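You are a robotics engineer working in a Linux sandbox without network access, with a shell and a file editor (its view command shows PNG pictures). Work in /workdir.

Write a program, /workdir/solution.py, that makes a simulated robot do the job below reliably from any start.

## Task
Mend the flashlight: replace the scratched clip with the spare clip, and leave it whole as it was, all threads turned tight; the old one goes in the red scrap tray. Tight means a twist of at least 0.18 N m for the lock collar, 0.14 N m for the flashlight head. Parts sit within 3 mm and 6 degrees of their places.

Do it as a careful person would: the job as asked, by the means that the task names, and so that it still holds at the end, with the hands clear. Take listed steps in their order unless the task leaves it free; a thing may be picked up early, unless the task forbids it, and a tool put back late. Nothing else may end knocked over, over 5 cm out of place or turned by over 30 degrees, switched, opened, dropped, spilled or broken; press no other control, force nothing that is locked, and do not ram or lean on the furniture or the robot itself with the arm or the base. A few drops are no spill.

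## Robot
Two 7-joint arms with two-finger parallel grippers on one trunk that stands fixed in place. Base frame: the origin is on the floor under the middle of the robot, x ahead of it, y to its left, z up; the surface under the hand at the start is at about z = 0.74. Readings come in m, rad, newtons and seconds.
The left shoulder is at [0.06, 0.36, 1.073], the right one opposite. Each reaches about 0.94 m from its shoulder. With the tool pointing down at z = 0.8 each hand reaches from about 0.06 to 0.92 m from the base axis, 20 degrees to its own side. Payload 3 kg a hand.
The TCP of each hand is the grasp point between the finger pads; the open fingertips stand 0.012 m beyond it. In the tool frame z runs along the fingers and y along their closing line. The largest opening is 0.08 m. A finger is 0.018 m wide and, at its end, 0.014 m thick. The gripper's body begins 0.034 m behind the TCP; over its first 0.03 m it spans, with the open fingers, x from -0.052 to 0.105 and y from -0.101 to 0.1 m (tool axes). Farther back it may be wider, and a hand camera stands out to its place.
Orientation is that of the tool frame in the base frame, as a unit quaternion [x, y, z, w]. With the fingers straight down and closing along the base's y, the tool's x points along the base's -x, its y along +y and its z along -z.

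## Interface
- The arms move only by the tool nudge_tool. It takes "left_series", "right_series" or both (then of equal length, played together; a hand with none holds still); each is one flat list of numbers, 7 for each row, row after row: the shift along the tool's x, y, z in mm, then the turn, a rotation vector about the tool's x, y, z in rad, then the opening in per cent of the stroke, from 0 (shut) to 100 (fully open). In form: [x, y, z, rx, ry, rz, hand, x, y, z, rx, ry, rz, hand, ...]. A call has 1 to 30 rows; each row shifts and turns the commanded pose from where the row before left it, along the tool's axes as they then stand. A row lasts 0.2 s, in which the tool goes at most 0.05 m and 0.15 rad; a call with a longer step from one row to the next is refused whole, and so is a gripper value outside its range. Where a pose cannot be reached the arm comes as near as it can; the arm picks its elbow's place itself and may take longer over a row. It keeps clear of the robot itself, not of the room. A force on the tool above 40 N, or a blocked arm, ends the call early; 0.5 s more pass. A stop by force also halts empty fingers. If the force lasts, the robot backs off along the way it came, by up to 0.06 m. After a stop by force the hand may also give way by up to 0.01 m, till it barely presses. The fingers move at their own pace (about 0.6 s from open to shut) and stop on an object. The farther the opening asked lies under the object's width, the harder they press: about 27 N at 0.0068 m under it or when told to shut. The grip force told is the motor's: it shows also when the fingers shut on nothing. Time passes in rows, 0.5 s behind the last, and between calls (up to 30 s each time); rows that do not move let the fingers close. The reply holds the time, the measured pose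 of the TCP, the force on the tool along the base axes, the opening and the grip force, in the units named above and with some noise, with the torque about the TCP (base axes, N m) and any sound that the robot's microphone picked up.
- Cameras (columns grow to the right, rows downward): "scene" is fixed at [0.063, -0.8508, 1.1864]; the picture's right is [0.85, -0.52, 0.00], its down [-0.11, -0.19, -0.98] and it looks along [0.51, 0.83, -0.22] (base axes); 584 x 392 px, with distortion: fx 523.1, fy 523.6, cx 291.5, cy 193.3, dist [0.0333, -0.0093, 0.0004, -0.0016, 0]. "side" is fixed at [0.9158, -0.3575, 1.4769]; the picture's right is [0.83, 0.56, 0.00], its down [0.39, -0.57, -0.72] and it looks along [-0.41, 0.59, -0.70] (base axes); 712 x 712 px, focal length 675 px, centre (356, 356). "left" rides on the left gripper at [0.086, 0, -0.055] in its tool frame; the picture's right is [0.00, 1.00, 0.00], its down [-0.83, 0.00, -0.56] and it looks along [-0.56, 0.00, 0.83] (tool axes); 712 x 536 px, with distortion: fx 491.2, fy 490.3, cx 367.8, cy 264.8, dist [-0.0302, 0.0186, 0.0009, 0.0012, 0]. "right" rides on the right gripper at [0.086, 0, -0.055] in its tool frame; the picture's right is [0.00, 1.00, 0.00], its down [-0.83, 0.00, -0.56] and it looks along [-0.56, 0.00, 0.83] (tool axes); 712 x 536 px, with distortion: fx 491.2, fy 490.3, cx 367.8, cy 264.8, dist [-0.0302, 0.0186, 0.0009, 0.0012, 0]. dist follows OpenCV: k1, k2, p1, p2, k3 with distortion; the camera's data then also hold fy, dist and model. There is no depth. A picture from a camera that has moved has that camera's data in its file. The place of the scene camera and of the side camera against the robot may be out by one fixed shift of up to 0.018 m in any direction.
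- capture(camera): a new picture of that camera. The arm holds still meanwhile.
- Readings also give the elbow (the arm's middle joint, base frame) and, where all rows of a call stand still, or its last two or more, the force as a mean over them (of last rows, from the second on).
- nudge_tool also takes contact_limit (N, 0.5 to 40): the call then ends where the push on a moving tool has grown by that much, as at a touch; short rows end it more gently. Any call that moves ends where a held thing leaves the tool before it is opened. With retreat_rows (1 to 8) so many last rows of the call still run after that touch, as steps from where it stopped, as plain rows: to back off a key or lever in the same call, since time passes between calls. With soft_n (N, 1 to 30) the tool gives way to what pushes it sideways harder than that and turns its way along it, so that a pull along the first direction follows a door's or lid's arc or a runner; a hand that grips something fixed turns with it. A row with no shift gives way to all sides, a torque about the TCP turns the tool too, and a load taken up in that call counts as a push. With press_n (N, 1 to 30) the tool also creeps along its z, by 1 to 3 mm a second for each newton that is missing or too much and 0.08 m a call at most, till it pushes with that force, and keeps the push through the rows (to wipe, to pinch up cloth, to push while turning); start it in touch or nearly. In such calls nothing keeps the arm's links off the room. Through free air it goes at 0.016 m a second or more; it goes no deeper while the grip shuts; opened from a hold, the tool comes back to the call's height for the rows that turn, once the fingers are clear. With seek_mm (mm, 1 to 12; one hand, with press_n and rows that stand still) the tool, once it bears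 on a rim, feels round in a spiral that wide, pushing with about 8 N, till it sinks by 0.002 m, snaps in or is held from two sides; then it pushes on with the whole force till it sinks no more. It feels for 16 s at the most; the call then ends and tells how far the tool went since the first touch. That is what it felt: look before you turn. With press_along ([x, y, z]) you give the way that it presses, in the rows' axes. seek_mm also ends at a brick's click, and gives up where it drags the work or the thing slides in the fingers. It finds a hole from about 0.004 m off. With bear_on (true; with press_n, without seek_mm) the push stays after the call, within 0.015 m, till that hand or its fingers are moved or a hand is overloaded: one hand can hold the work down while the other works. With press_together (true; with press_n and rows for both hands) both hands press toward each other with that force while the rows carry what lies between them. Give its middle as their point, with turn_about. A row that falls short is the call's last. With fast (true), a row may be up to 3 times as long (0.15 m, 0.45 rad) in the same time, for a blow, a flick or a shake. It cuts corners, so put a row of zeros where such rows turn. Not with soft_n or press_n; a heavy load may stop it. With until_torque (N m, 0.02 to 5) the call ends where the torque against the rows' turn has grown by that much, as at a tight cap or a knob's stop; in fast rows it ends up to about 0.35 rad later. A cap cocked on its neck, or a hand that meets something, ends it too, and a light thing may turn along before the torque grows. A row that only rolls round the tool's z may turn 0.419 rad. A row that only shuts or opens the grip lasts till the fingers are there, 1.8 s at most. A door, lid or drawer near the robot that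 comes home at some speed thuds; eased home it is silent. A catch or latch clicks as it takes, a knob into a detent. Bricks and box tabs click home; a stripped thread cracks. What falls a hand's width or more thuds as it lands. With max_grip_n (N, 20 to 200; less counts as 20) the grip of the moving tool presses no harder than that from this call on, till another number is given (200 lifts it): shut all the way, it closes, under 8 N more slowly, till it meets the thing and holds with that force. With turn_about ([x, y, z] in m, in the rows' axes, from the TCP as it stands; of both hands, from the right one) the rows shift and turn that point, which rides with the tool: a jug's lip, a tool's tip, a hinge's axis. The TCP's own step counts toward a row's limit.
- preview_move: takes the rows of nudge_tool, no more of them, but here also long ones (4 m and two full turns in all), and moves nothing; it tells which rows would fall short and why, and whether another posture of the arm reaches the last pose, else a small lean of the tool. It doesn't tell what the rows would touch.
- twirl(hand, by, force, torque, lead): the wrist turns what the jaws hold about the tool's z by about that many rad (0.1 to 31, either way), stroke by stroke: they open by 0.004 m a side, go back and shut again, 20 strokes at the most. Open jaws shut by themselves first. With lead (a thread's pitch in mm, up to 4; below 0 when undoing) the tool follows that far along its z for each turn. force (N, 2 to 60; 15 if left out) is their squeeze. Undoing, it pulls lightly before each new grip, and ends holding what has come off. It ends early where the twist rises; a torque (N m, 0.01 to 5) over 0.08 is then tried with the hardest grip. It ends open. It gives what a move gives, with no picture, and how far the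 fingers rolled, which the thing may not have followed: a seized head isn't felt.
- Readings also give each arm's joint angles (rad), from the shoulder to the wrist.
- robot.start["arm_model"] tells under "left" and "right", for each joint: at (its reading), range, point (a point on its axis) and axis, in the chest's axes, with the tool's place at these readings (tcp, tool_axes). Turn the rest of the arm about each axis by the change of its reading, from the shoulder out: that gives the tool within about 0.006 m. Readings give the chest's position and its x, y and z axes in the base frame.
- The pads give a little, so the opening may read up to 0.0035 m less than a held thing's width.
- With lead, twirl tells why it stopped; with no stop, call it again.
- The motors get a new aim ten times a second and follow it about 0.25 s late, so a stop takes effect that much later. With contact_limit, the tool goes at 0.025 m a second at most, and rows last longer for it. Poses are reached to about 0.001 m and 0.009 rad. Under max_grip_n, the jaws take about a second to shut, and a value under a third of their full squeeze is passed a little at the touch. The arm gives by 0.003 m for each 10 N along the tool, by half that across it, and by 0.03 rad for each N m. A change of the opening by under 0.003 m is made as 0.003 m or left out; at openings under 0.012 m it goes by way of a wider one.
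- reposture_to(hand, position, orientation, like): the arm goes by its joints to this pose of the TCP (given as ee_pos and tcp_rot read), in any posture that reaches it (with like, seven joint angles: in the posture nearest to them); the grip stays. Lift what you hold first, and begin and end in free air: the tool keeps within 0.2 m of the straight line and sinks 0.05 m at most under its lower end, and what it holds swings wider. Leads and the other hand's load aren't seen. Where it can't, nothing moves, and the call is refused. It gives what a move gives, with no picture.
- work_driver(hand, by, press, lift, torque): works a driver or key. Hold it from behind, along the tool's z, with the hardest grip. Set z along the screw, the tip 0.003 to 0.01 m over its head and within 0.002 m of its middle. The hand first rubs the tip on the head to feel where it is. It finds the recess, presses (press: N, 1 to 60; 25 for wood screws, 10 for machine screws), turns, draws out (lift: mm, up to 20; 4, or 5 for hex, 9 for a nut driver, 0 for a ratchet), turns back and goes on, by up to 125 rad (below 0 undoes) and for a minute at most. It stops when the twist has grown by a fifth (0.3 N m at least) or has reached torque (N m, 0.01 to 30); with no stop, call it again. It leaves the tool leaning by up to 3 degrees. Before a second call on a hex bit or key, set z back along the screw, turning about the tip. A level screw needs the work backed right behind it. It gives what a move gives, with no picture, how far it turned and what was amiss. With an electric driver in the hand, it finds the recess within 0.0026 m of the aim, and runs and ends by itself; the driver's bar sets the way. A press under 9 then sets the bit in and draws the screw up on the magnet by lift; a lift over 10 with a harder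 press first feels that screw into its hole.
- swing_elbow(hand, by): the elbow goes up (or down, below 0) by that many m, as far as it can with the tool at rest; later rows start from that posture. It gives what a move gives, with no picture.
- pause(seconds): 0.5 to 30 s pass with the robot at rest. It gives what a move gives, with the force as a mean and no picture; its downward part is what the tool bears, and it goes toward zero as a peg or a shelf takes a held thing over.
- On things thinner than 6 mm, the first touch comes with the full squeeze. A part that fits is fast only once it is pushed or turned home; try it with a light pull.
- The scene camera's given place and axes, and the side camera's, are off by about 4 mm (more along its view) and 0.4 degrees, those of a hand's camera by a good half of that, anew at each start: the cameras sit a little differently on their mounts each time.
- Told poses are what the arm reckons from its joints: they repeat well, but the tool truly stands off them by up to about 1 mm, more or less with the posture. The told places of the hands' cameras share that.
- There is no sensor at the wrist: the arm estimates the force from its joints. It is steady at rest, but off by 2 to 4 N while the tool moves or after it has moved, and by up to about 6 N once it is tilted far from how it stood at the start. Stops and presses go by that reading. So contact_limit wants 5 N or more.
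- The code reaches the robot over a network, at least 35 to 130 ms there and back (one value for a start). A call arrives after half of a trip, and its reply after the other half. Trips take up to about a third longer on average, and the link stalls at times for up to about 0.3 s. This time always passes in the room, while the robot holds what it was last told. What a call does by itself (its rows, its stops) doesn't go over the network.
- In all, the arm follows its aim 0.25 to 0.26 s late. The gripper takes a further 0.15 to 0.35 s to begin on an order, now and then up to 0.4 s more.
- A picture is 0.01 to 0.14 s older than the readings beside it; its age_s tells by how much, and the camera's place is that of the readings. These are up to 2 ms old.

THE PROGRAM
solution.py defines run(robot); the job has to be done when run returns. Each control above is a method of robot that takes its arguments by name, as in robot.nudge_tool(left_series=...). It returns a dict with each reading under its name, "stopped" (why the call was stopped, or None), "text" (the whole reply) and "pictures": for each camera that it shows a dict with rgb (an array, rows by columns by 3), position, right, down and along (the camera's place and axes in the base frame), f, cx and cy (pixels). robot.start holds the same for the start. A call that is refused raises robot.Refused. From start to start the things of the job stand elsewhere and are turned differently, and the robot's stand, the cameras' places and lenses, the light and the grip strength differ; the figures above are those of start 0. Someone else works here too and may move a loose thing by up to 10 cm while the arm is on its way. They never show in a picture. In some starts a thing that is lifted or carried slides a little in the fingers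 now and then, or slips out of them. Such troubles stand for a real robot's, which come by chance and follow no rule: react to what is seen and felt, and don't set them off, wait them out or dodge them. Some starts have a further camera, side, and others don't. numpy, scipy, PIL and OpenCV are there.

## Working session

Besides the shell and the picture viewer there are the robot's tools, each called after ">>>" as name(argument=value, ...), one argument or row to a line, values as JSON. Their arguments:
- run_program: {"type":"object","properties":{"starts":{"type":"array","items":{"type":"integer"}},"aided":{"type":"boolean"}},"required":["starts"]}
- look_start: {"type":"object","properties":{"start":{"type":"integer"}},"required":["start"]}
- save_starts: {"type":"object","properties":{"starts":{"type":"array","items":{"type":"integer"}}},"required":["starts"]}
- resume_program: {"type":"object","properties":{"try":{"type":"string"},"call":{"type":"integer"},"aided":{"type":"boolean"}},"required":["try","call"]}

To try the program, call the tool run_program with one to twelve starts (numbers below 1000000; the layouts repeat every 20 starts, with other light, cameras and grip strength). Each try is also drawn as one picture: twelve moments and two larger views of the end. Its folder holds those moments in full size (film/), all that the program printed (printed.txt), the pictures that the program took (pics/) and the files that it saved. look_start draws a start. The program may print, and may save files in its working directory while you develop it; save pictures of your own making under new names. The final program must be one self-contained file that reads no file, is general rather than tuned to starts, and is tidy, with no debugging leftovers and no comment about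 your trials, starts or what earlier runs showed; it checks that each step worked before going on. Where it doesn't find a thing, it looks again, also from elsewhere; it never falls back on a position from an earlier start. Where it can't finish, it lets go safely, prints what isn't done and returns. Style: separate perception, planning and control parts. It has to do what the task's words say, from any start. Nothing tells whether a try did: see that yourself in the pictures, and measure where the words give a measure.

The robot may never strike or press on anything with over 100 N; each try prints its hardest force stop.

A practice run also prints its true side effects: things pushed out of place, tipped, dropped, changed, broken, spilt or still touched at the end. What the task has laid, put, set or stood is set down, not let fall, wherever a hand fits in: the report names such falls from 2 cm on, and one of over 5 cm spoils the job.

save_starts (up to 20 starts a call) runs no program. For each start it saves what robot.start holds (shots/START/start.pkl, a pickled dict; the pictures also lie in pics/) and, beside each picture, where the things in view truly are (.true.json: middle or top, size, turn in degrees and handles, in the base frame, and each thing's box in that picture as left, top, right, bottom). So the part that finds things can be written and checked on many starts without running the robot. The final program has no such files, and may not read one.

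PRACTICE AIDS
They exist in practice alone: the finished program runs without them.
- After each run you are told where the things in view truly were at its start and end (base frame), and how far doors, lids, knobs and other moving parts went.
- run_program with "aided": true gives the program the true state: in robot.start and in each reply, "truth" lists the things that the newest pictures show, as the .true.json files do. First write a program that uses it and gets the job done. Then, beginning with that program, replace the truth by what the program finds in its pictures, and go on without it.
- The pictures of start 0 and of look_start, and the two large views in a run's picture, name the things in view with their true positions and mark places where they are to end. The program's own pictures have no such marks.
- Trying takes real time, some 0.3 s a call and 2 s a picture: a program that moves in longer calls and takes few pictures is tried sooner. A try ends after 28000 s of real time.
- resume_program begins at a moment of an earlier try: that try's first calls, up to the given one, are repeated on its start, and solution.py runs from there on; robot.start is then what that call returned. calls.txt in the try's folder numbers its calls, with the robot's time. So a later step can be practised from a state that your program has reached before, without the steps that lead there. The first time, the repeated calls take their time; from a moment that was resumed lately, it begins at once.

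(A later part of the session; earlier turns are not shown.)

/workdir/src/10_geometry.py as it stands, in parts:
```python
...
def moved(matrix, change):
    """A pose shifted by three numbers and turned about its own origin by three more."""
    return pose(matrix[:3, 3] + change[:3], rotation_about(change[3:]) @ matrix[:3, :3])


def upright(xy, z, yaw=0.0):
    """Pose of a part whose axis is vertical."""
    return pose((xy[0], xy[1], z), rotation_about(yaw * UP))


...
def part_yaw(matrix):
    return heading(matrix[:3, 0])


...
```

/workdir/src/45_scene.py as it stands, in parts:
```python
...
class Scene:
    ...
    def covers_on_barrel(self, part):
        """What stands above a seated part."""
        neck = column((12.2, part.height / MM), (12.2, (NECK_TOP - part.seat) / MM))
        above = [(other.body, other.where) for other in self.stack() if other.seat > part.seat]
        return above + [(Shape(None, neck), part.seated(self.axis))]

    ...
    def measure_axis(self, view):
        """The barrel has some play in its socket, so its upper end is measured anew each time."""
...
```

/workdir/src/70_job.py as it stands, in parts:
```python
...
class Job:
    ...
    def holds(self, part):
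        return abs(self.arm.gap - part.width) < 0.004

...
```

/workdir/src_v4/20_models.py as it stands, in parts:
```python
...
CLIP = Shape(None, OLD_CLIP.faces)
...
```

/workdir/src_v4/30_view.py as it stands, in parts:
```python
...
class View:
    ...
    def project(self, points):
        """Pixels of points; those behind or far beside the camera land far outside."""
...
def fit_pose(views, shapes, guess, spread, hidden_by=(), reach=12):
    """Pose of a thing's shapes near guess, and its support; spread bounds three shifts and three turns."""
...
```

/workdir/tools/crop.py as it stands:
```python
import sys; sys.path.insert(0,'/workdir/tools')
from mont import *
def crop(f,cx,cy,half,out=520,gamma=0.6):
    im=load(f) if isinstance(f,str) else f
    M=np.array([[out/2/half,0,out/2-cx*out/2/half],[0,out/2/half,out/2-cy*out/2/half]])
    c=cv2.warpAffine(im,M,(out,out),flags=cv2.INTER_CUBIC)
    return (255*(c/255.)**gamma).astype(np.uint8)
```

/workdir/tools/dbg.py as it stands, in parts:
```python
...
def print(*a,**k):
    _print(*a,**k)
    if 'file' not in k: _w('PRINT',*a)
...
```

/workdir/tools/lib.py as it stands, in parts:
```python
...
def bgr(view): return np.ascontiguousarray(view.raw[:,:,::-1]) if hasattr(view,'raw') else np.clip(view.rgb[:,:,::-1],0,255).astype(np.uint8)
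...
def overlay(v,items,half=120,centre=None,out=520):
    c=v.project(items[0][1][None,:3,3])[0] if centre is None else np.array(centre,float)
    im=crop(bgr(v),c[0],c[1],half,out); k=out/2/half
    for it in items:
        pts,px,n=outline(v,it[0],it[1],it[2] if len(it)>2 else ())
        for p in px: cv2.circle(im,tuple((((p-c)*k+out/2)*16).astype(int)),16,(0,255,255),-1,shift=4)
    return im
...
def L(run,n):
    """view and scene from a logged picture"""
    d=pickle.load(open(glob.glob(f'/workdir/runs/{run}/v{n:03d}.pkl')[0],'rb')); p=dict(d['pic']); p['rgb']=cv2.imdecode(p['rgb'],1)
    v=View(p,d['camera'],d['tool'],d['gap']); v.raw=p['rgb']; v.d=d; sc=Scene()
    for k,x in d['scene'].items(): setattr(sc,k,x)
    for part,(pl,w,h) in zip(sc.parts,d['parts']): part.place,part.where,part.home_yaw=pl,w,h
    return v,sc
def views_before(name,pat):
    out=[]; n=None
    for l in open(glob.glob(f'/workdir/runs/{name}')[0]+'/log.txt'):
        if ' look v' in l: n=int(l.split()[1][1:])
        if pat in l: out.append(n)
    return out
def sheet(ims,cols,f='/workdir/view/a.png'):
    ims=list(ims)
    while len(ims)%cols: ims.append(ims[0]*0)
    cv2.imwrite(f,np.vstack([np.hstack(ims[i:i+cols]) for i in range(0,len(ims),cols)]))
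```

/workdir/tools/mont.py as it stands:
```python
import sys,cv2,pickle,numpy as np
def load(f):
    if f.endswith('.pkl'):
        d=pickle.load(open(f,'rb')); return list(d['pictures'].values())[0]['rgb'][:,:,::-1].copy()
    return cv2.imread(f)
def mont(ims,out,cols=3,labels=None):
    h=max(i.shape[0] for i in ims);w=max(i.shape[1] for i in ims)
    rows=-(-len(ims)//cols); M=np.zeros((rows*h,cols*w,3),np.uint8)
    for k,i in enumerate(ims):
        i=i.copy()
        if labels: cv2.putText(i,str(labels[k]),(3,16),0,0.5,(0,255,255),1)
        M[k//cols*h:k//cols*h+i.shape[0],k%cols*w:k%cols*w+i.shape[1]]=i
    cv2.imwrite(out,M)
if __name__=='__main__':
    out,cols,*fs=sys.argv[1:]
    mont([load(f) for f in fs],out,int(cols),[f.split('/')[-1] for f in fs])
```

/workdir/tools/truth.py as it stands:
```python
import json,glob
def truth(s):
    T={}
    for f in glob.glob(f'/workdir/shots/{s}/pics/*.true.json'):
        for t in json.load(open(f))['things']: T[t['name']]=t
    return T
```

```bash
cd /workdir; sed -n '303,313p' runs/027_start53/log.txt | cut -c1-190; grep -n 'STOP' runs/027_start53/log.txt | tail -2 | cut -c1-200; awk '/INJECT top/{p=1} p' runs/027_start57/log.txt | grep -v 'find_part\|find_tray' | cut -c1-420 | head -24; cat > tools/t49.py <<'E'
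from lib import *
ns=views_before('027_start57',"locate ('top'"); print(ns[:4])
n=ns[0]
ims=[bgr(L('027_start57',k)[0]) for k in (n-2,n-1,n)]+[bgr(L('027_start57',k)[0]) for k in (n+1,ns[1]-2,ns[1])]
sheet([cv2.resize(i,None,fx=.85,fy=.85) for i in ims],3)
E
cd tools; python3 t49.py
```

```text
#199 t372 l lower<thread_on<put_on_flashlight<put [754.3 18.2 915.4] y45.3 l10.1 gap39.8 G39 Fz 0.1 Tz 0.33  
      look v048 #200 check_load<thread_on<put_on_flashlight<put flashlight head [0.755, 0.019, 0.906] y73.0 t0
      fit_grasp top sup 0.98 change mm [ 0. -0.  0.] deg [-0.   0.  -0.1] -> [755.0 18.8 880.9] y0.4 t0.1
#201 t373 l line_up<thread_on<put_on_flashlight<put [754.3 19.4 909.6] y44.8 l10.1 gap39.8 G39 Fz -0.8 Tz 0.28  
#202 t374 l line_up<thread_on<put_on_flashlight<put [754.2 18.2 912.4] y44.7 l10.1 gap39.8 G39 Fz -1.5 Tz 0.26  
#203 t376 l line_up<thread_on<put_on_flashlight<put [754.3 19.6 910.2] y44.8 l10.1 gap39.8 G39 Fz -1.9 Tz 0.24  
#204 t376 l line_up<thread_on<put_on_flashlight<put [754.6 18.7 912.1] y44.7 l10.2 gap39.8 G39 Fz -1.6 Tz 0.19  
#205 t378 l set_fingers<line_up<thread_on<put_on_flashlight<pu [754.7 18.9 912.3] y44.8 l10.3 gap44.5 G0 Fz -0.8 Tz 0.19  
#206 t378 l line_up<thread_on<put_on_flashlight<put [754.7 18.9 912.2] y44.8 l10.3 gap44.5 G0 Fz -0.9 Tz 0.19  
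#207 t380 l set_fingers<line_up<thread_on<put_on_flashlight<pu [754.6 19.0 912.1] y44.8 l10.1 gap39.1 G39 Fz -0.8 Tz 0.2  
INJECT top [754.6 19.0 912.1] y44.8 l10.1
406:#254 t470 l travel<hover_over<put_on_bench<give_up [757.0 95.0 918.7] y-55.1 l11.5 gap38.8 G39 Fz -2.4 Tz 0.37 STOP the force on the tool passed its limit at 45 N (the readings ['stops so far: 1, 
407:#255 t471 l lower<give_up [756.8 94.5 905.7] y-55.1 l11.6 gap38.8 G39 Fz -1.2 Tz 0.22 STOP the force on the tool changed by as much as was asked; the c ['stops so far: 1, the hardest at 45 N']
INJECT top [704.6 -30.3 922.7] y14.8 l0.4
PRINT Trying again: the top met something above the neck.
#252 t460 l set_fingers<back_off [704.6 -30.3 922.8] y14.8 l0.4 gap55.4 G0 Fz -0.9 Tz 0.0  
#253 t463 l retreat<back_off [704.2 -30.2 982.8] y14.8 l0.4 gap55.4 G0 Fz -0.8 Tz 0.14  
#254 t464 l travel<look_down_on<search [704.3 -30.6 951.9] y-0.1 l0.2 gap55.4 G0 Fz 0.2 Tz -0.07  
      look v060 #255 look_down_on<search 
      measure_axis (False, array([704.4, -30.3]))
      measure_seated ('top', False)
#256 t467 l travel<look_down_on<overviews<search [608.3 -56.0 1114.5] y-0.3 l13.7 gap55.4 G0 Fz -0.5 Tz 0.08  
      look v061 #257 look_down_on<overviews<search 
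      suspects ('top', [array([ 821., -412.,  776.]), array([701., -29., 760.]), array([898., -89., 772.]), array([480., 119., 776.])], {'name': 'flashlight head', 'centre': [0.651, 0.186, 0.753], 'size': [0.041, 0.039, 0.027], 'yaw': 136.0, 'tilt': 180, 'foot_top_z': [0.74, 0.767]})
#258 t472 l travel<stand_aside<use<look_closely<search [398.4 419.5 1121.2] y0.1 l0.3 gap55.4 G0 Fz -0.5 Tz -0.09  
#259 t478 r travel<look_down_on<look_closely<search [820.3 -411.6 850.4] y127.0 l0.1 gap56.0 G0 Fz 0.7 Tz -0.16  
#260 t479 r travel<look_down_on<look_closely<search [820.4 -411.5 851.0] y126.9 l0.1 gap56.0 G0 Fz 0.9 Tz -0.13  
      look v062 #261 look_down_on<look_closely<search 
#262 t483 r travel<look_down_on<look_closely<search [820.9 -411.8 851.3] y41.2 l0.1 gap56.0 G0 Fz -0.1 Tz -0.14  
      look v063 #263 look_down_on<look_closely<search 
      locate ('top', '[831.5 -408.9 761.7] y-89.1 t100.5', 0.65)
#264 t489 r travel<look_down_on<overviews<survey<take [613.6 -61.3 1115.7] y0.3 l14.5 gap56.0 G0 Fz -0.3 Tz 0.07  
      look v064 #265 look_down_on<overviews<survey<take 
      plan_pick ('top', 'right', '[3.9 0.1 32.6] y1.5 l75.0', 'world', '[827.5 -441.4 759.6] y82.9 l25.5')
#266 t496 r travel<close_on<take [819.2 -428.8 825.6] y80.2 l24.5 gap52.9 G0 Fz 0.1 Tz 0.06  
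#267 t498 r travel<close_on<take [826.5 -442.0 804.9] y82.5 l25.6 gap52.9 G0 Fz -0.2 Tz 0.12  
#268 t500 r lower<close_on<take [826.2 -441.8 762.4] y82.5 l25.6 gap52.9 G0 Fz 0.6 Tz -0.02  
[63, 69, 71, 73]
```

View /workdir/view/a.png

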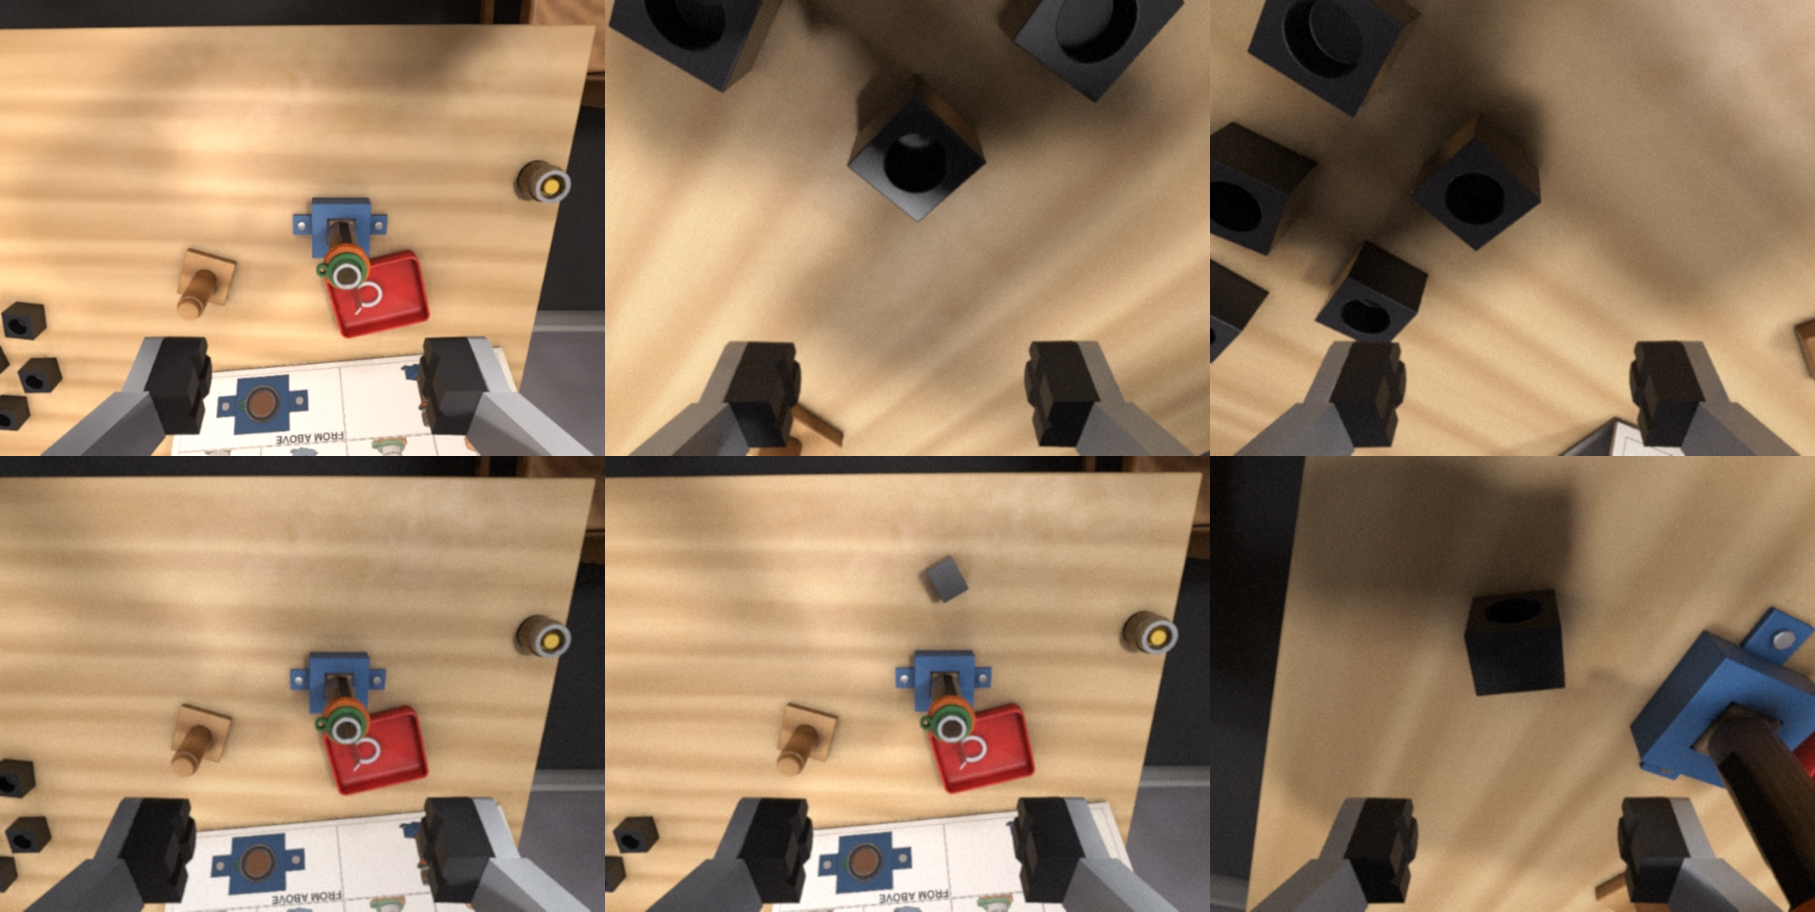

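```bash
cd /workdir; echo == 50; grep 'INJECT\|PRINT\|locate\|plan_\|choose_place\|STOP' runs/027_start50/log.txt | awk '/INJECT/{p=1} p' | grep -v 'plan_pick None' | cut -c1-140 | head -16; echo == 51; grep -B14 -m1 'PRINT' runs/027_start51/log.txt | grep 'plan_pick\|measure_seated\|measure_whole'| cut -c1-150; grep -m1 measure_whole runs/027_start51/log.txt; grep 'INJECT\|locate' runs/027_start51/log.txt | head -3| cut -c1-150; echo == 54; grep "INJECT\|measure_whole\|measure_seated ('\(spare\|lany\)\|try_twist" runs/027_start54/log.txt | cut -c1-190; echo == 47; grep "INJECT\|measure_whole\|measure_seated ('\(spare\|lany\)\|try_twist\|find_part ('spare\|locate" runs/027_start47/log.txt | cut -c1-170 | uniq
```

```text
== 50
INJECT scratched clip [702.5 4.2 946.1] y-78.0 l22.8
PRINT Trying again: the left arm was stopped: the held thing left the tool (injected).
      locate ('scratched clip', '[720.7 -97.9 759.6] y57.0 t85.4', 0.64)
      plan_shove ('scratched clip', 'right', '[650.7 -225.3 763.1] y0.0 l34.4', '[680.7 -173.3 763.1] y0.0 l34.4')
      locate ('scratched clip', '[721.7 -97.1 759.0] y56.7 t90.7', 0.56)
      plan_shove ('scratched clip', 'right', '[650.0 -231.1 762.1] y0.0 l34.4', '[680.0 -179.1 762.1] y0.0 l34.4')
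      locate ('scratched clip', '[721.7 -97.1 759.1] y56.4 t90.5', 0.56)
      plan_shove ('scratched clip', 'right', '[649.5 -230.4 762.2] y0.0 l34.4', '[679.5 -178.5 762.2] y0.0 l34.4')
      locate ('scratched clip', '[721.5 -97.3 759.4] y57.2 t90.6', 0.61)
      plan_shove ('scratched clip', 'right', '[649.4 -230.9 762.6] y0.0 l34.4', '[679.4 -178.9 762.6] y0.0 l34.4')
      locate ('scratched clip', '[721.7 -97.0 759.2] y57.1 t90.6', 0.58)
      plan_shove ('scratched clip', 'right', '[649.5 -230.6 762.4] y0.0 l34.4', '[679.5 -178.6 762.4] y0.0 l34.4')
      locate ('scratched clip', '[721.6 -97.0 759.0] y56.6 t90.6', 0.55)
      plan_shove ('scratched clip', 'right', '[649.5 -230.5 762.2] y0.0 l34.4', '[679.5 -178.6 762.2] y0.0 l34.4')
      locate ('scratched clip', '[721.7 -96.8 758.9] y56.9 t90.5', 0.6)
      plan_shove ('scratched clip', 'right', '[649.5 -230.3 762.2] y0.0 l34.4', '[679.5 -178.3 762.2] y0.0 l34.4')
== 51
      measure_seated ('scratched clip', '[705.9 119.9 845.0] y31.1 t0.0')
      plan_pick ('scratched clip', 'right', '[-1.4 -0.0 7.1] y0.0 l20.0', 'world', '[704.7 119.2 852.1] y31.1 l20.0')
      measure_seated ('scratched clip', '[705.9 119.8 845.0] y1.1 t0.0')
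      plan_pick ('scratched clip', 'right', '[-1.4 -0.0 7.1] y0.0 l20.0', 'world', '[704.5 119.8 852.1] y1.1 l20.0')
      measure_seated ('scratched clip', '[705.8 119.8 845.0] y31.4 t0.0')
      measure_whole (True, ['[705.1 119.6 863.0] y0.0 t0.0', '[705.1 119.6 857.0] y0.4 t0.0', '[705.1 119.6 845.0] y0.0 t0.0'])
INJECT scratched clip [615.0 135.6 946.9] y93.9 l22.7
      locate ('scratched clip', '[608.6 193.9 754.1] y-94.0 t145.5', 0.62)
      locate ('scratched clip', '[597.0 197.0 742.9] y24.5 t2.5', 0.55)
== 54
      measure_whole (True, ['[754.5 69.9 863.0] y0.0 t0.0', '[754.5 69.9 857.0] y0.2 t0.0', '[754.5 69.9 845.0] y0.2 t0.0'])
      measure_seated ('lanyard ring', '[754.6 70.1 857.0] y0.7 t0.0')
INJECT spare clip [752.0 71.3 886.3] y-15.2 l17.9
      measure_seated ('spare clip', '[754.5 69.8 845.0] y-1.9 t0.0')
      measure_seated ('spare clip', '[754.7 69.9 845.0] y-1.8 t0.0')
      measure_seated ('spare clip', '[754.4 69.8 845.0] y1.3 t0.0')
INJECT lanyard ring [754.3 69.2 868.6] y62.7 l0.9
      measure_seated ('lanyard ring', '[754.3 70.5 857.0] y-2.3 t0.0')
      measure_seated ('lanyard ring', '[754.1 70.4 857.0] y-2.5 t0.0')
      measure_seated ('lanyard ring', '[754.7 69.7 857.0] y1.9 t0.0')
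INJECT top [777.1 162.6 834.4] y-83.8 l0.3
#326 t590 l set_fingers<try_twist<tighten<screw_on<close_up [754.7 69.9 896.2] y-18.6 l0.1 gap40.0 G42 Fz -0.4 Tz -0.02  
#327 t590 l roll<try_twist<tighten<screw_on<close_up [754.8 69.9 896.2] y-19.1 l0.1 gap40.0 G42 Fz -0.5 Tz 0.03  
#328 t591 l roll<try_twist<tighten<screw_on<close_up [754.8 69.8 896.2] y-19.6 l0.1 gap40.0 G42 Fz -0.1 Tz 0.0  
#329 t592 l roll<try_twist<tighten<screw_on<close_up [754.8 69.8 896.2] y-20.4 l0.1 gap40.0 G42 Fz 0.4 Tz 0.01  
#330 t593 l roll<try_twist<tighten<screw_on<close_up [754.8 69.9 896.2] y-20.8 l0.1 gap40.0 G42 Fz 1.2 Tz 0.09  
#331 t594 l roll<try_twist<tighten<screw_on<close_up [754.8 69.9 896.2] y-21.6 l0.1 gap40.0 G42 Fz 0.5 Tz 0.23  
#332 t594 l roll<try_twist<tighten<screw_on<close_up [754.8 69.9 896.2] y-22.1 l0.1 gap40.0 G42 Fz 1.2 Tz 0.34  
#333 t595 l roll<try_twist<tighten<screw_on<close_up [754.8 69.9 896.2] y-22.7 l0.1 gap40.0 G42 Fz 0.8 Tz 0.29  
#334 t596 l roll<try_twist<tighten<screw_on<close_up [754.8 69.9 896.2] y-23.3 l0.1 gap40.0 G42 Fz 1.1 Tz 0.25  
#335 t597 l steady_twist<try_twist<tighten<screw_on<close_up [754.8 69.9 896.2] y-23.3 l0.1 gap40.0 G42 Fz 0.9 Tz 0.22  
#336 t598 l set_fingers<try_twist<tighten<screw_on<close_up [754.9 69.9 896.2] y-23.8 l0.1 gap54.1 G0 Fz 0.5 Tz 0.02  
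#337 t599 l steady_twist<try_twist<tighten<screw_on<close_up [754.8 69.9 896.1] y-23.8 l0.1 gap54.1 G0 Fz 0.6 Tz 0.02  
      try_twist 0.21
#338 t600 l set_fingers<try_twist<tighten<screw_on<close_up [754.8 69.9 896.2] y-23.8 l0.1 gap40.3 G42 Fz 0.5 Tz 0.02  
#339 t601 l roll<try_twist<tighten<screw_on<close_up [754.8 69.9 896.2] y-24.2 l0.1 gap40.3 G42 Fz 0.9 Tz 0.11  
#340 t602 l roll<try_twist<tighten<screw_on<close_up [754.8 69.9 896.2] y-25.0 l0.1 gap40.3 G42 Fz 0.6 Tz 0.26  
#341 t603 l roll<try_twist<tighten<screw_on<close_up [754.8 69.9 896.2] y-25.5 l0.1 gap40.3 G42 Fz 0.8 Tz 0.31  
#342 t604 l roll<try_twist<tighten<screw_on<close_up [754.8 69.9 896.2] y-26.1 l0.1 gap40.0 G42 Fz 1.2 Tz 0.39  
#343 t605 l roll<try_twist<tighten<screw_on<close_up [754.8 69.9 896.2] y-26.7 l0.1 gap40.0 G42 Fz 0.8 Tz 0.32  
#344 t606 l roll<try_twist<tighten<screw_on<close_up [754.8 69.9 896.2] y-27.4 l0.1 gap40.0 G42 Fz 0.5 Tz 0.29  
#345 t606 l roll<try_twist<tighten<screw_on<close_up [754.8 69.9 896.2] y-28.4 l0.1 gap40.0 G42 Fz 0.7 Tz 0.26  
#346 t607 l roll<try_twist<tighten<screw_on<close_up [754.8 69.9 896.2] y-28.5 l0.1 gap40.0 G42 Fz 0.5 Tz 0.51  
#347 t608 l steady_twist<try_twist<tighten<screw_on<close_up [754.8 69.9 896.2] y-28.5 l0.1 gap40.0 G42 Fz 0.4 Tz 0.51  
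#348 t609 l set_fingers<try_twist<tighten<screw_on<close_up [754.8 69.9 896.2] y-29.4 l0.1 gap54.1 G0 Fz 0.3 Tz 0.0  
#349 t610 l steady_twist<try_twist<tighten<screw_on<close_up [754.8 69.9 896.1] y-29.4 l0.1 gap54.1 G0 Fz 0.3 Tz -0.01  
      try_twist 0.52
#350 t612 l set_fingers<try_twist<tighten<screw_on<close_up [754.8 69.9 896.2] y-29.4 l0.1 gap40.3 G42 Fz 0.5 Tz -0.01  
#351 t613 l roll<try_twist<tighten<screw_on<close_up [754.8 69.9 896.2] y-29.9 l0.1 gap40.3 G42 Fz 0.0 Tz 0.01  
#352 t613 l roll<try_twist<tighten<screw_on<close_up [754.8 69.9 896.2] y-30.0 l0.1 gap40.3 G42 Fz -0.2 Tz 0.2  
#353 t614 l roll<try_twist<tighten<screw_on<close_up [754.8 69.9 896.1] y-30.9 l0.1 gap40.3 G42 Fz 0.4 Tz 0.52  
#354 t615 l steady_twist<try_twist<tighten<screw_on<close_up [754.8 69.9 896.1] y-30.9 l0.1 gap40.3 G41 Fz 0.5 Tz 0.51  
#355 t616 l set_fingers<try_twist<tighten<screw_on<close_up [754.8 69.9 896.2] y-31.3 l0.1 gap54.1 G0 Fz 0.8 Tz 0.02  
#356 t617 l steady_twist<try_twist<tighten<screw_on<close_up [754.8 69.9 896.1] y-31.3 l0.1 gap54.1 G0 Fz 0.8 Tz 0.03  
      try_twist 0.49
      measure_whole (True, ['[754.5 69.8 863.0] y0.0 t0.0', '[754.5 69.8 857.0] y-5.7 t0.0', '[754.5 69.8 845.0] y1.3 t0.0'])
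== 47
      find_part ('spare clip', '[802.3 -47.4 816.0] y7.7 t0.0')
      measure_whole (True, ['[755.3 119.5 863.0] y0.0 t0.0', '[755.3 119.5 857.0] y0.5 t0.0', '[755.3 119.5 845.0] y0.4 t0.0'])
      find_part ('spare clip', '[800.0 -48.6 816.0] y0.8 t0.0')
      find_part ('spare clip', '[800.0 -48.4 816.0] y1.2 t0.0')
      measure_seated ('lanyard ring', '[755.0 119.8 857.0] y0.7 t0.0')
      find_part ('spare clip', '[799.9 -49.0 816.0] y2.2 t0.0')
      find_part ('spare clip', '[800.0 -48.8 816.0] y0.4 t0.0')
INJECT scratched clip [710.8 63.9 946.9] y-68.0 l21.8
      find_part ('spare clip', '[799.9 -48.6 816.0] y2.6 t0.0')
      find_part ('spare clip', '[799.9 -49.1 816.0] y8.2 t0.0')
      find_part ('spare clip', '[799.8 -48.2 816.0] y-10.4 t0.0')
      find_part ('spare clip', '[799.9 -48.8 816.0] y1.8 t0.0')
      locate ('scratched clip', '[727.1 -115.2 754.8] y-148.6 t56.5', 0.78)
      find_part ('spare clip', '[800.0 -48.8 816.0] y2.4 t0.0')
      find_part ('spare clip', '[815.1 -43.4 816.0] y15.4 t0.0')
      find_part ('spare clip', '[815.1 -43.9 816.0] y25.1 t0.0')
      find_part ('spare clip', '[815.0 -43.2 816.0] y13.5 t0.0')
      find_part ('spare clip', '[815.2 -43.5 816.0] y12.0 t0.0')
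      locate ('scratched clip', '[775.0 -116.5 754.7] y-157.6 t56.6', 0.77)
      find_part ('spare clip', '[815.0 -43.4 816.0] y17.3 t0.0')
      find_part ('spare clip', '[815.0 -43.5 816.0] y17.4 t0.0')
      find_part ('spare clip', '[815.3 -43.7 816.0] y15.2 t0.0')
      find_part ('spare clip', '[815.2 -44.0 816.0] y25.5 t0.0')
      find_part ('spare clip', '[815.4 -43.7 816.0] y25.2 t0.0')
INJECT spare clip [753.6 118.4 899.7] y17.3 l24.9
      measure_seated ('spare clip', '[755.2 119.1 845.0] y0.5 t0.0')
INJECT grip ring [754.8 120.1 950.0] y-13.4 l0.6
INJECT lanyard ring [680.5 194.2 814.8] y-36.0 l0.5
      measure_seated ('lanyard ring', False)
      locate ('lanyard ring', '[680.4 194.1 740.2] y-98.1 t1.4', 0.98)
      measure_seated ('lanyard ring', '[755.3 119.6 857.0] y1.9 t0.0')
#310 t602 l set_fingers<try_twist<tighten<screw_on<close_up [755.3 118.9 896.5] y-14.8 l0.2 gap39.4 G42 Fz 0.1 Tz 0.05  
#311 t603 l roll<try_twist<tighten<screw_on<close_up [755.4 119.0 896.5] y-15.3 l0.1 gap39.4 G42 Fz 0.2 Tz 0.17  
#312 t604 l roll<try_twist<tighten<screw_on<close_up [754.9 118.3 896.5] y-15.7 l0.3 gap39.4 G42 Fz 0.4 Tz 0.22  
#313 t605 l roll<try_twist<tighten<screw_on<close_up [754.9 119.3 896.4] y-16.7 l0.0 gap39.4 G42 Fz 0.5 Tz 0.18  
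#314 t606 l roll<try_twist<tighten<screw_on<close_up [755.9 119.6 896.5] y-17.4 l0.2 gap39.4 G42 Fz 0.6 Tz 0.21  
#315 t607 l roll<try_twist<tighten<screw_on<close_up [755.9 119.5 896.6] y-17.9 l0.3 gap39.4 G42 Fz 2.2 Tz 0.43  
#316 t607 l roll<try_twist<tighten<screw_on<close_up [755.9 119.3 896.6] y-18.6 l0.4 gap39.4 G42 Fz 3.4 Tz 0.29  
#317 t608 l roll<try_twist<tighten<screw_on<close_up [756.0 119.4 896.6] y-19.1 l0.3 gap39.1 G42 Fz 2.8 Tz 0.33  
#318 t609 l roll<try_twist<tighten<screw_on<close_up [756.0 119.1 896.6] y-20.0 l0.4 gap39.1 G42 Fz 2.7 Tz 0.26  
#319 t610 l steady_twist<try_twist<tighten<screw_on<close_up [756.0 119.1 896.6] y-20.0 l0.4 gap39.1 G42 Fz 2.6 Tz 0.25  
#320 t611 l set_fingers<try_twist<tighten<screw_on<close_up [755.2 119.8 895.5] y-20.0 l0.4 gap54.1 G0 Fz -0.1 Tz 0.21  
#321 t612 l steady_twist<try_twist<tighten<screw_on<close_up [755.2 119.8 895.7] y-20.0 l0.4 gap54.1 G0 Fz -0.2 Tz 0.21  
      try_twist 0.05
#327 t619 l set_fingers<try_twist<tighten<screw_on<close_up [755.0 118.8 896.5] y-13.6 l0.3 gap40.1 G42 Fz 0.0 Tz 0.15  
#328 t620 l roll<try_twist<tighten<screw_on<close_up [755.1 118.9 896.5] y-14.4 l0.2 gap40.1 G42 Fz -0.3 Tz 0.21  
#329 t621 l roll<try_twist<tighten<screw_on<close_up [755.0 119.0 896.5] y-14.9 l0.1 gap40.1 G42 Fz 0.2 Tz 0.3  
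#330 t622 l roll<try_twist<tighten<screw_on<close_up [755.0 119.0 896.5] y-15.5 l0.1 gap40.1 G42 Fz 0.2 Tz 0.33  
#331 t622 l roll<try_twist<tighten<screw_on<close_up [755.1 118.5 896.6] y-16.2 l0.4 gap40.1 G42 Fz 0.5 Tz 0.33  
#332 t623 l roll<try_twist<tighten<screw_on<close_up [755.1 118.8 896.5] y-16.8 l0.2 gap40.1 G42 Fz 0.5 Tz 0.31  
#333 t624 l roll<try_twist<tighten<screw_on<close_up [754.9 118.6 896.5] y-17.4 l0.3 gap40.1 G42 Fz 0.7 Tz 0.44  
#334 t625 l roll<try_twist<tighten<screw_on<close_up [755.0 118.8 896.5] y-17.9 l0.2 gap40.1 G42 Fz 0.4 Tz 0.39  
#335 t626 l roll<try_twist<tighten<screw_on<close_up [754.9 118.5 896.6] y-19.0 l0.3 gap40.1 G42 Fz 0.7 Tz 0.39  
#336 t627 l steady_twist<try_twist<tighten<screw_on<close_up [754.9 118.5 896.6] y-19.0 l0.3 gap40.1 G42 Fz 0.5 Tz 0.38  
#337 t628 l set_fingers<try_twist<tighten<screw_on<close_up [754.9 118.5 896.6] y-19.5 l0.3 gap54.1 G0 Fz 0.7 Tz 0.09  
#338 t629 l steady_twist<try_twist<tighten<screw_on<close_up [754.9 118.5 896.7] y-19.5 l0.3 gap54.1 G0 Fz 0.7 Tz 0.08  
      try_twist 0.3
#339 t630 l set_fingers<try_twist<tighten<screw_on<close_up [755.1 118.7 896.8] y-19.5 l0.3 gap40.1 G42 Fz 3.2 Tz 0.11  
#340 t631 l roll<try_twist<tighten<screw_on<close_up [755.1 118.8 896.8] y-19.9 l0.3 gap40.1 G42 Fz 3.3 Tz 0.28  
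#341 t632 l roll<try_twist<tighten<screw_on<close_up [755.2 118.9 896.8] y-20.1 l0.3 gap40.1 G42 Fz 3.3 Tz 0.36  
#342 t633 l roll<try_twist<tighten<screw_on<close_up [755.2 119.1 896.8] y-20.7 l0.2 gap40.1 G42 Fz 3.3 Tz 0.37  
#343 t634 l roll<try_twist<tighten<screw_on<close_up [755.2 119.2 896.7] y-21.3 l0.1 gap40.1 G42 Fz 3.1 Tz 0.3  
#344 t634 l roll<try_twist<tighten<screw_on<close_up [755.1 119.0 896.8] y-22.4 l0.2 gap40.1 G42 Fz 3.2 Tz 0.28  
#345 t635 l roll<try_twist<tighten<screw_on<close_up [755.1 119.2 896.7] y-23.0 l0.2 gap40.1 G42 Fz 3.6 Tz 0.4  
#346 t636 l roll<try_twist<tighten<screw_on<close_up [755.2 119.3 896.7] y-23.5 l0.2 gap40.1 G42 Fz 3.5 Tz 0.36  
#347 t637 l roll<try_twist<tighten<screw_on<close_up [754.9 118.9 896.8] y-24.2 l0.4 gap40.1 G42 Fz 3.6 Tz 0.35  
#348 t638 l steady_twist<try_twist<tighten<screw_on<close_up [755.0 118.9 896.8] y-24.2 l0.4 gap40.1 G41 Fz 3.7 Tz 0.34  
#349 t639 l set_fingers<try_twist<tighten<screw_on<close_up [754.8 119.0 895.6] y-24.8 l0.4 gap54.1 G0 Fz 1.6 Tz 0.16  
#350 t640 l steady_twist<try_twist<tighten<screw_on<close_up [754.9 119.1 895.8] y-24.8 l0.4 gap54.1 G0 Fz 1.6 Tz 0.16  
      try_twist 0.18
#351 t642 l set_fingers<try_twist<tighten<screw_on<close_up [755.0 119.1 895.9] y-24.8 l0.4 gap40.5 G42 Fz 1.6 Tz 0.16  
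#352 t642 l roll<try_twist<tighten<screw_on<close_up [755.0 119.2 895.8] y-25.1 l0.3 gap40.5 G42 Fz 1.5 Tz 0.3  
#353 t643 l roll<try_twist<tighten<screw_on<close_up [755.1 119.3 895.8] y-25.7 l0.2 gap40.5 G42 Fz 1.3 Tz 0.46  
#354 t644 l roll<try_twist<tighten<screw_on<close_up [754.8 119.2 895.9] y-25.9 l0.2 gap40.5 G42 Fz 1.4 Tz 0.7  
#355 t645 l steady_twist<try_twist<tighten<screw_on<close_up [754.9 119.3 895.9] y-26.0 l0.2 gap40.5 G42 Fz 1.4 Tz 0.67  
#356 t646 l set_fingers<try_twist<tighten<screw_on<close_up [754.7 118.8 895.8] y-27.0 l0.2 gap53.4 G0 Fz 1.2 Tz 0.14  
#357 t647 l steady_twist<try_twist<tighten<screw_on<close_up [754.7 118.9 895.9] y-27.0 l0.2 gap53.4 G0 Fz 1.2 Tz 0.14  
      try_twist 0.55
      measure_whole (True, ['[755.2 119.6 863.3] y0.0 t0.0', '[755.2 119.6 857.0] y-2.7 t0.0', '[755.2 119.6 845.0] y-0.2 t0.0'])
```

```bash
cd /workdir
cat tools/t31.py; cd tools; python3 t31.py 2>&1 | tail -50 | cut -c1-150
```

```text
import glob,pickle,sys,re
import numpy as np
for d in sorted(glob.glob('/workdir/runs/02[134]_start*')):
    rows=[]
    who={}
    for l in open(d+'/log.txt'):
        if ' look v' in l: who[l.split()[1]]=l.split()[3]
    fs=sorted(glob.glob(d+'/v*.pkl')); before=after=first=None; seen={}
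    for f in fs:
        x=pickle.load(open(f,'rb')); seen.update({k:v['yaw']+90 for k,v in x['truth'].items() if 'yaw' in v}); w=who[f[-8:-4]]
        g=lambda:[int(seen.get(n,999)) for n in ('flashlight barrel','spare clip','grip ring','lanyard ring')]+[int((seen.get('flashlight head',0)-seen.get('lock collar',0)+180)%360-180)]
        if 'screw_on' in w and before is None: before=g()
        if before is not None and 'screw_on' not in w and after is None and 'look_round' in w or before is not None and f==fs[-1] and after is None: after=g()
    tw=[float(l.split()[-1]) for l in open(d+'/log.txt') if l.strip().startswith('try_twist')]
    print(d[14:],'before',before,'after',after,tw)
021_start10 before None after None []
021_start11 before [0, 1, 2, 1, 0] after [-1, 0, 0, -1, 0] [-0.1, 0.18, 0.35, 0.24, 0.76]
021_start12 before [0, 0, 3, 0, 1] after [-1, 0, 2, -1, 0] [0.02, 0.04, 0.19, 0.16, 0.18, 0.51, 0.78]
021_start13 before [0, 0, 1, 2, 0] after [-1, -1, -1, 2, 0] [0.03, 0.17, 0.33, 0.51]
021_start14 before [0, 1, 2, 1, 1] after [-1, 0, 1, 0, 0] [0.56, 0.48, 0.72]
021_start15 before [1, 3, 2, 1, 0] after [-1, 1, 0, -1, 0] [0.27, 0.23, 0.12, 0.17, 0.46, 0.5]
021_start17 before [0, 1, 3, 1, 0] after [0, 0, 2, 0, 0] [0.24, 0.36, 0.42]
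021_start2 before [0, 1, 3, 2, 0] after [-1, 0, 2, 1, 0] [0.14, 0.08, 0.17, 0.21, 0.22, 0.7]
021_start6 before [0, 2, 0, 1, 1] after [-1, 1, -2, -1, 0] [0.22, 0.29, 0.21, 0.07, 0.35, 0.42, 0.51]
021_start7 before [0, 3, 11, 3, 0] after [-1, 2, 10, 2, 0] [0.18, 0.03, 0.21, 0.34, 0.58]
021_start8 before [0, 2, 2, 1, 0] after [-1, 1, 1, 0, 0] [0.16, 0.18, 0.23, 0.2, 0.14, 0.43, 0.46]
021_start9 before [0, 2, 0, 2, 1] after [-1, 1, -1, 1, 0] [0.18, 0.22, 0.25, 0.53]
023_start21 before None after None []
023_start22 before [0, 1, 6, 2, 0] after [-1, 0, 5, 1, 0] [0.03, 0.44, 0.7, 0.43]
023_start23 before [0, 2, 3, 0, 1] after [-1, 0, 2, -1, 0] [0.5, 0.53, 0.43]
023_start24 before [0, 1, 1, 1, 0] after [-1, 0, 0, -2, 0] [0.28, 0.57, 0.52]
023_start25 before [1, 2, 1, 2, 0] after [-1, 1, 0, 0, -1] [0.26, 0.31, 0.54]
023_start26 before [0, 2, 2, 1, 1] after [-1, 1, 3, -5, 0] [0.36, 0.27, 0.55]
023_start27 before [0, 2, 2, 2, 0] after [-1, 1, 1, 1, 0] [0.25, 0.43, 0.32]
023_start28 before None after None []
023_start29 before [0, 1, 2, 2, 0] after [-1, 0, 1, 1, 0] [0.52, 0.53, 0.44]
023_start30 before [0, 2, 3, 1, 0] after [0, 2, 2, 1, 0] [0.04, -0.02, 0.03, 0.16, 0.2, 0.24, 0.24, 0.57]
023_start31 before [0, 1, 1, 2, 0] after [-1, 0, 0, 0, 0] [0.42, 0.56, 0.53]
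023_start32 before [1, 2, 3, 2, 0] after [-1, -1, 0, -1, 0] [0.23, 0.25, 0.45]
024_start21 before [0, 2, 8, 3, 0] after [0, 2, 8, 2, 0] [0.09, 0.04, 0.22, 0.39, 0.68]
024_start26 before [0, 3, 2, 3, 0] after [0, 3, 2, 3, 0] [0.02, 0.22, 0.27, 0.39, 0.69]
024_start27 before [1, 2, 5, 3, 0] after [0, 1, 4, 2, 0] [0.23, 0.25, 0.07, 0.32, 0.76]
024_start28 before [1, 3, 18, 2, 0] after [-1, 1, 15, 0, -1] [0.01, 0.03, 0.03, 0.54, 0.79, 0.51]
```

```bash
cd /workdir/tools; sed -i "s#glob.glob('/workdir/runs/02\[134\]_start\*')#glob.glob('/workdir/runs/'+sys.argv[1])#; s#print(d\[14:\],#if before: print(d[14:],#" t31.py; python3 t31.py '02[567]_*' | cut -c1-150; awk '/grip_top<screw_on|screw_on/{p=1} p' ../runs/027_start54/log.txt | grep '^#' | grep -v try_twist | head -24 | cut -c1-140; grep -m2 -n 'screw_on' ../runs/027_start54/log.txt | cut -c1-100; sed -n '305,309p' ../runs/027_start54/calls.txt | cut -c1-100
```

```text
025_start0 before [0, 2, 0, 2, 1] after [-1, 1, -1, 1, 0] [0.39, 0.45, 0.52]
025_start4 before [0, 0, 3, 0, 0] after [0, -1, 1, -2, 0] [0.1, 0.33, 0.68, 0.39]
025_start5 before [0, 2, 2, 2, 0] after [-1, 1, 0, 0, 0] [0.41, 0.47, 0.53]
026_start33 before [1, 1, 1, 1, 1] after [-1, -1, -1, -1, 0] [0.23, 0.44, 0.48]
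026_start34 before [0, 1, 0, 1, 1] after [-1, 0, -1, -1, 0] [0.29, 0.42, 0.48]
026_start35 before [0, 0, 1, 2, 0] after [-1, -1, 0, 0, 0] [0.49, 0.47, 0.51]
026_start37 before [0, 0, 3, 1, 0] after [-1, -1, 1, -1, 0] [0.24, 0.47, 0.44]
026_start41 before [0, 1, -2, -1, 0] after [-1, 0, -3, -1, 0] [0.01, -0.02, 0.02, 0.02, 0.48, 0.57, 0.53]
026_start42 before [0, 1, 0, 1, 0] after [-1, 0, 0, -4, 0] [0.02, 0.22, 0.53, 0.49]
026_start43 before [0, 3, 1, 5, 1] after [-1, 1, -1, 3, 0] [0.15, 0.19, 0.21, 0.21, 0.45, 0.47]
026_start44 before [0, 0, 2, 0, 0] after [-1, -2, -1, -2, 0] [0.24, 0.2, 0.17, 0.38, 0.54]
026_start45 before [0, 2, 0, 2, 0] after [-1, 1, -1, 0, 0] [0.47, 0.46, 0.51]
027_start46 before [0, 1, 0, 1, 1] after [-1, 0, 0, 0, 0] [0.01, 0.48, 0.48, 0.54]
027_start47 before [0, -1, 2, 2, 1] after [-1, -2, 1, -5, 0] [0.05, 0.3, 0.18, 0.55]
027_start48 before [0, 0, 0, 1, 0] after [-1, -3, -3, -2, 0] [0.02, 0.19, 0.17, 0.2, 0.18, 0.08, 0.08, 0.2, 0.31, 0.32, 0.4]
027_start49 before [1, 3, 1, 2, 0] after [-1, 0, -2, 0, 0] [0.24, 0.46, 0.47]
027_start54 before [0, -2, 0, -1, 0] after [-1, -4, -4, -6, 0] [0.21, 0.52, 0.49]
027_start55 before [1, 1, 1, 1, 0] after [-1, -1, -1, -1, 0] [0.0, 0.27, 0.54, 0.49]
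027_start56 before [0, 0, 6, 3, 0] after [-1, -1, 5, 1, 0] [0.45, 0.24, 0.54]
#293 t531 l travel<look_down_on<inspect<grip_top<screw_on<clos [755.3 69.8 959.2] y19.6 l0.1 gap52.5 G0 Fz 0.4 Tz 0.17  
#294 t533 l travel<look_down_on<inspect<grip_top<screw_on<clos [755.2 69.7 959.2] y19.6 l0.1 gap52.5 G0 Fz -0.8 Tz 0.05  
#296 t534 l travel<close_on<grip_top<screw_on<close_up [754.1 70.3 944.0] y19.6 l0.1 gap52.5 G0 Fz 1.0 Tz 0.11  
#297 t537 l lower<close_on<grip_top<screw_on<close_up [754.5 69.9 902.0] y19.6 l0.1 gap52.5 G0 Fz 0.6 Tz 0.05  
#298 t538 l close_on<grip_top<screw_on<close_up [754.5 70.2 899.1] y20.0 l0.1 gap52.5 G0 Fz 0.3 Tz 0.2  
#299 t540 l set_fingers<close_on<grip_top<screw_on<close_up [754.5 70.1 899.1] y20.0 l0.1 gap39.0 G20 Fz 0.3 Tz 0.18  
#300 t542 l roll<screw_on<close_up [754.8 70.1 898.6] y-160.1 l0.1 gap39.0 G20 Fz 0.0 Tz 0.03  
#301 t544 l set_fingers<regrip<screw_on<close_up [755.0 70.1 898.6] y-160.1 l0.1 gap53.8 G0 Fz -0.1 Tz 0.06  
#302 t546 l roll<regrip<screw_on<close_up [754.8 69.9 899.0] y20.3 l0.3 gap53.8 G0 Fz 1.5 Tz 0.09  
#303 t548 l set_fingers<regrip<screw_on<close_up [754.8 70.4 898.0] y20.1 l0.2 gap39.0 G20 Fz -0.4 Tz 0.06  
#304 t550 l roll<screw_on<close_up [755.3 70.3 897.8] y-159.9 l0.3 gap38.7 G19 Fz 0.0 Tz 0.06  
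#305 t551 l set_fingers<regrip<screw_on<close_up [755.1 70.3 897.8] y-159.9 l0.3 gap53.8 G0 Fz 0.1 Tz 0.05  
#306 t553 l roll<regrip<screw_on<close_up [755.0 70.1 898.4] y20.3 l0.3 gap53.8 G0 Fz -0.1 Tz 0.06  
#307 t556 l set_fingers<regrip<screw_on<close_up [754.4 70.6 897.5] y20.0 l0.3 gap39.0 G20 Fz -0.2 Tz 0.04  
#308 t558 l roll<screw_on<close_up [754.4 69.6 897.6] y-159.9 l0.2 gap39.0 G19 Fz 0.3 Tz -0.05  
#309 t560 l set_fingers<regrip<screw_on<close_up [754.8 70.1 897.4] y-159.9 l0.3 gap53.8 G0 Fz 0.8 Tz 0.07  
#310 t562 l roll<regrip<screw_on<close_up [755.1 70.8 897.7] y20.3 l0.1 gap53.8 G0 Fz 0.1 Tz 0.11  
#311 t564 l set_fingers<regrip<screw_on<close_up [754.8 70.1 897.5] y20.1 l0.2 gap39.0 G20 Fz 0.1 Tz 0.14  
#312 t566 l roll<screw_on<close_up [754.9 70.2 897.1] y-160.2 l0.4 gap38.7 G21 Fz 0.9 Tz 0.01  
#313 t567 l set_fingers<regrip<screw_on<close_up [754.9 70.1 897.1] y-160.1 l0.2 gap53.8 G0 Fz 1.5 Tz 0.01  
#314 t569 l roll<regrip<screw_on<close_up [754.6 70.6 896.5] y20.6 l0.1 gap53.8 G0 Fz 1.0 Tz 0.07  
#315 t571 l set_fingers<regrip<screw_on<close_up [754.2 69.9 896.9] y20.4 l0.1 gap38.7 G20 Fz 0.6 Tz 0.08  
#316 t573 l roll<screw_on<close_up [755.0 70.2 896.2] y-159.9 l0.2 gap38.7 G21 Fz 0.8 Tz 0.04  
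#317 t574 l set_fingers<regrip<screw_on<close_up [755.0 70.4 896.3] y-159.9 l0.3 gap53.8 G0 Fz 0.8 Tz 0.04  
451:#293 t531 l travel<look_down_on<inspect<grip_top<screw_on<clos [755.3 69.8 959.2] y19.6 l0.1 gap
452:#294 t533 l travel<look_down_on<inspect<grip_top<screw_on<clos [755.2 69.7 959.2] y19.6 l0.1 gap
305 550.9 s nudge_tool
306 553.1 s nudge_tool
307 555.7 s nudge_tool
308 558.0 s nudge_tool
309 559.8 s nudge_tool
```

```bash
cd /workdir/tools; cat > t50.py <<'E'
from lib import *
ns=views_before('027_start51',"measure_seated ('scratched"); print(ns[:6])
ims=[]
for n in ns[:3]:
    v,sc=L('027_start51',n); part=sc.old; sc.measure_axis(v); res=[]
    for turn in (0,.22,-.22,.44,-.44):
        w,s=fit_pose([v],part.details,moved(upright(sc.axis,part.seat,0),(0,0,0,0,0,turn)),(0.0004, 0.0004, 0.002, 0, 0, 0.1),sc.covers_on_barrel(part)); res.append((round(np.degrees(part_yaw(w))),round(s,2)))
    print(n,res)
    ims.append(overlay(v,[(CLIP,upright(sc.axis,part.seat,0),sc.covers_on_barrel(part))],half=150,centre=v.project(np.r_[sc.axis,.825][None])[0]))
ims[2]=overlay(v,[],half=150,centre=v.project(np.r_[sc.axis,.825][None])[0])
sheet(ims,3)
E
python3 t50.py; cat t30.py
```

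```text
[26, 27, 28, 30, 31, 37]
26 [(1, 0.54), (1, 0.53), (-24, 0.52), (31, 0.59), (-30, 0.46)]
27 [(0, 0.69), (1, 0.66), (-1, 0.68), (32, 0.48), (-36, 0.49)]
28 [(1, 0.55), (1, 0.54), (-22, 0.52), (31, 0.63), (-24, 0.51)]
import glob,pickle,sys,re
import numpy as np
def yaw(m): return np.degrees(np.arctan2(m[1,0],m[0,0]))
run,name,idx=sys.argv[1],sys.argv[2],int(sys.argv[3])
who={}
for l in open(f'/workdir/runs/{run}/log.txt'):
    if ' look v' in l: who[l.split()[1]]=l.split()[3]
last=None
for f in sorted(glob.glob(f'/workdir/runs/{run}/v*.pkl')):
    d=pickle.load(open(f,'rb')); t=d['truth'].get(name); pl,w,h=d['parts'][idx]
    if t and w is not None:
        cur=(pl,round(yaw(w)),t['yaw']+90)
        if cur!=last: print(f[-8:-4],who[f[-8:-4]][:40],cur)
        last=cur
```

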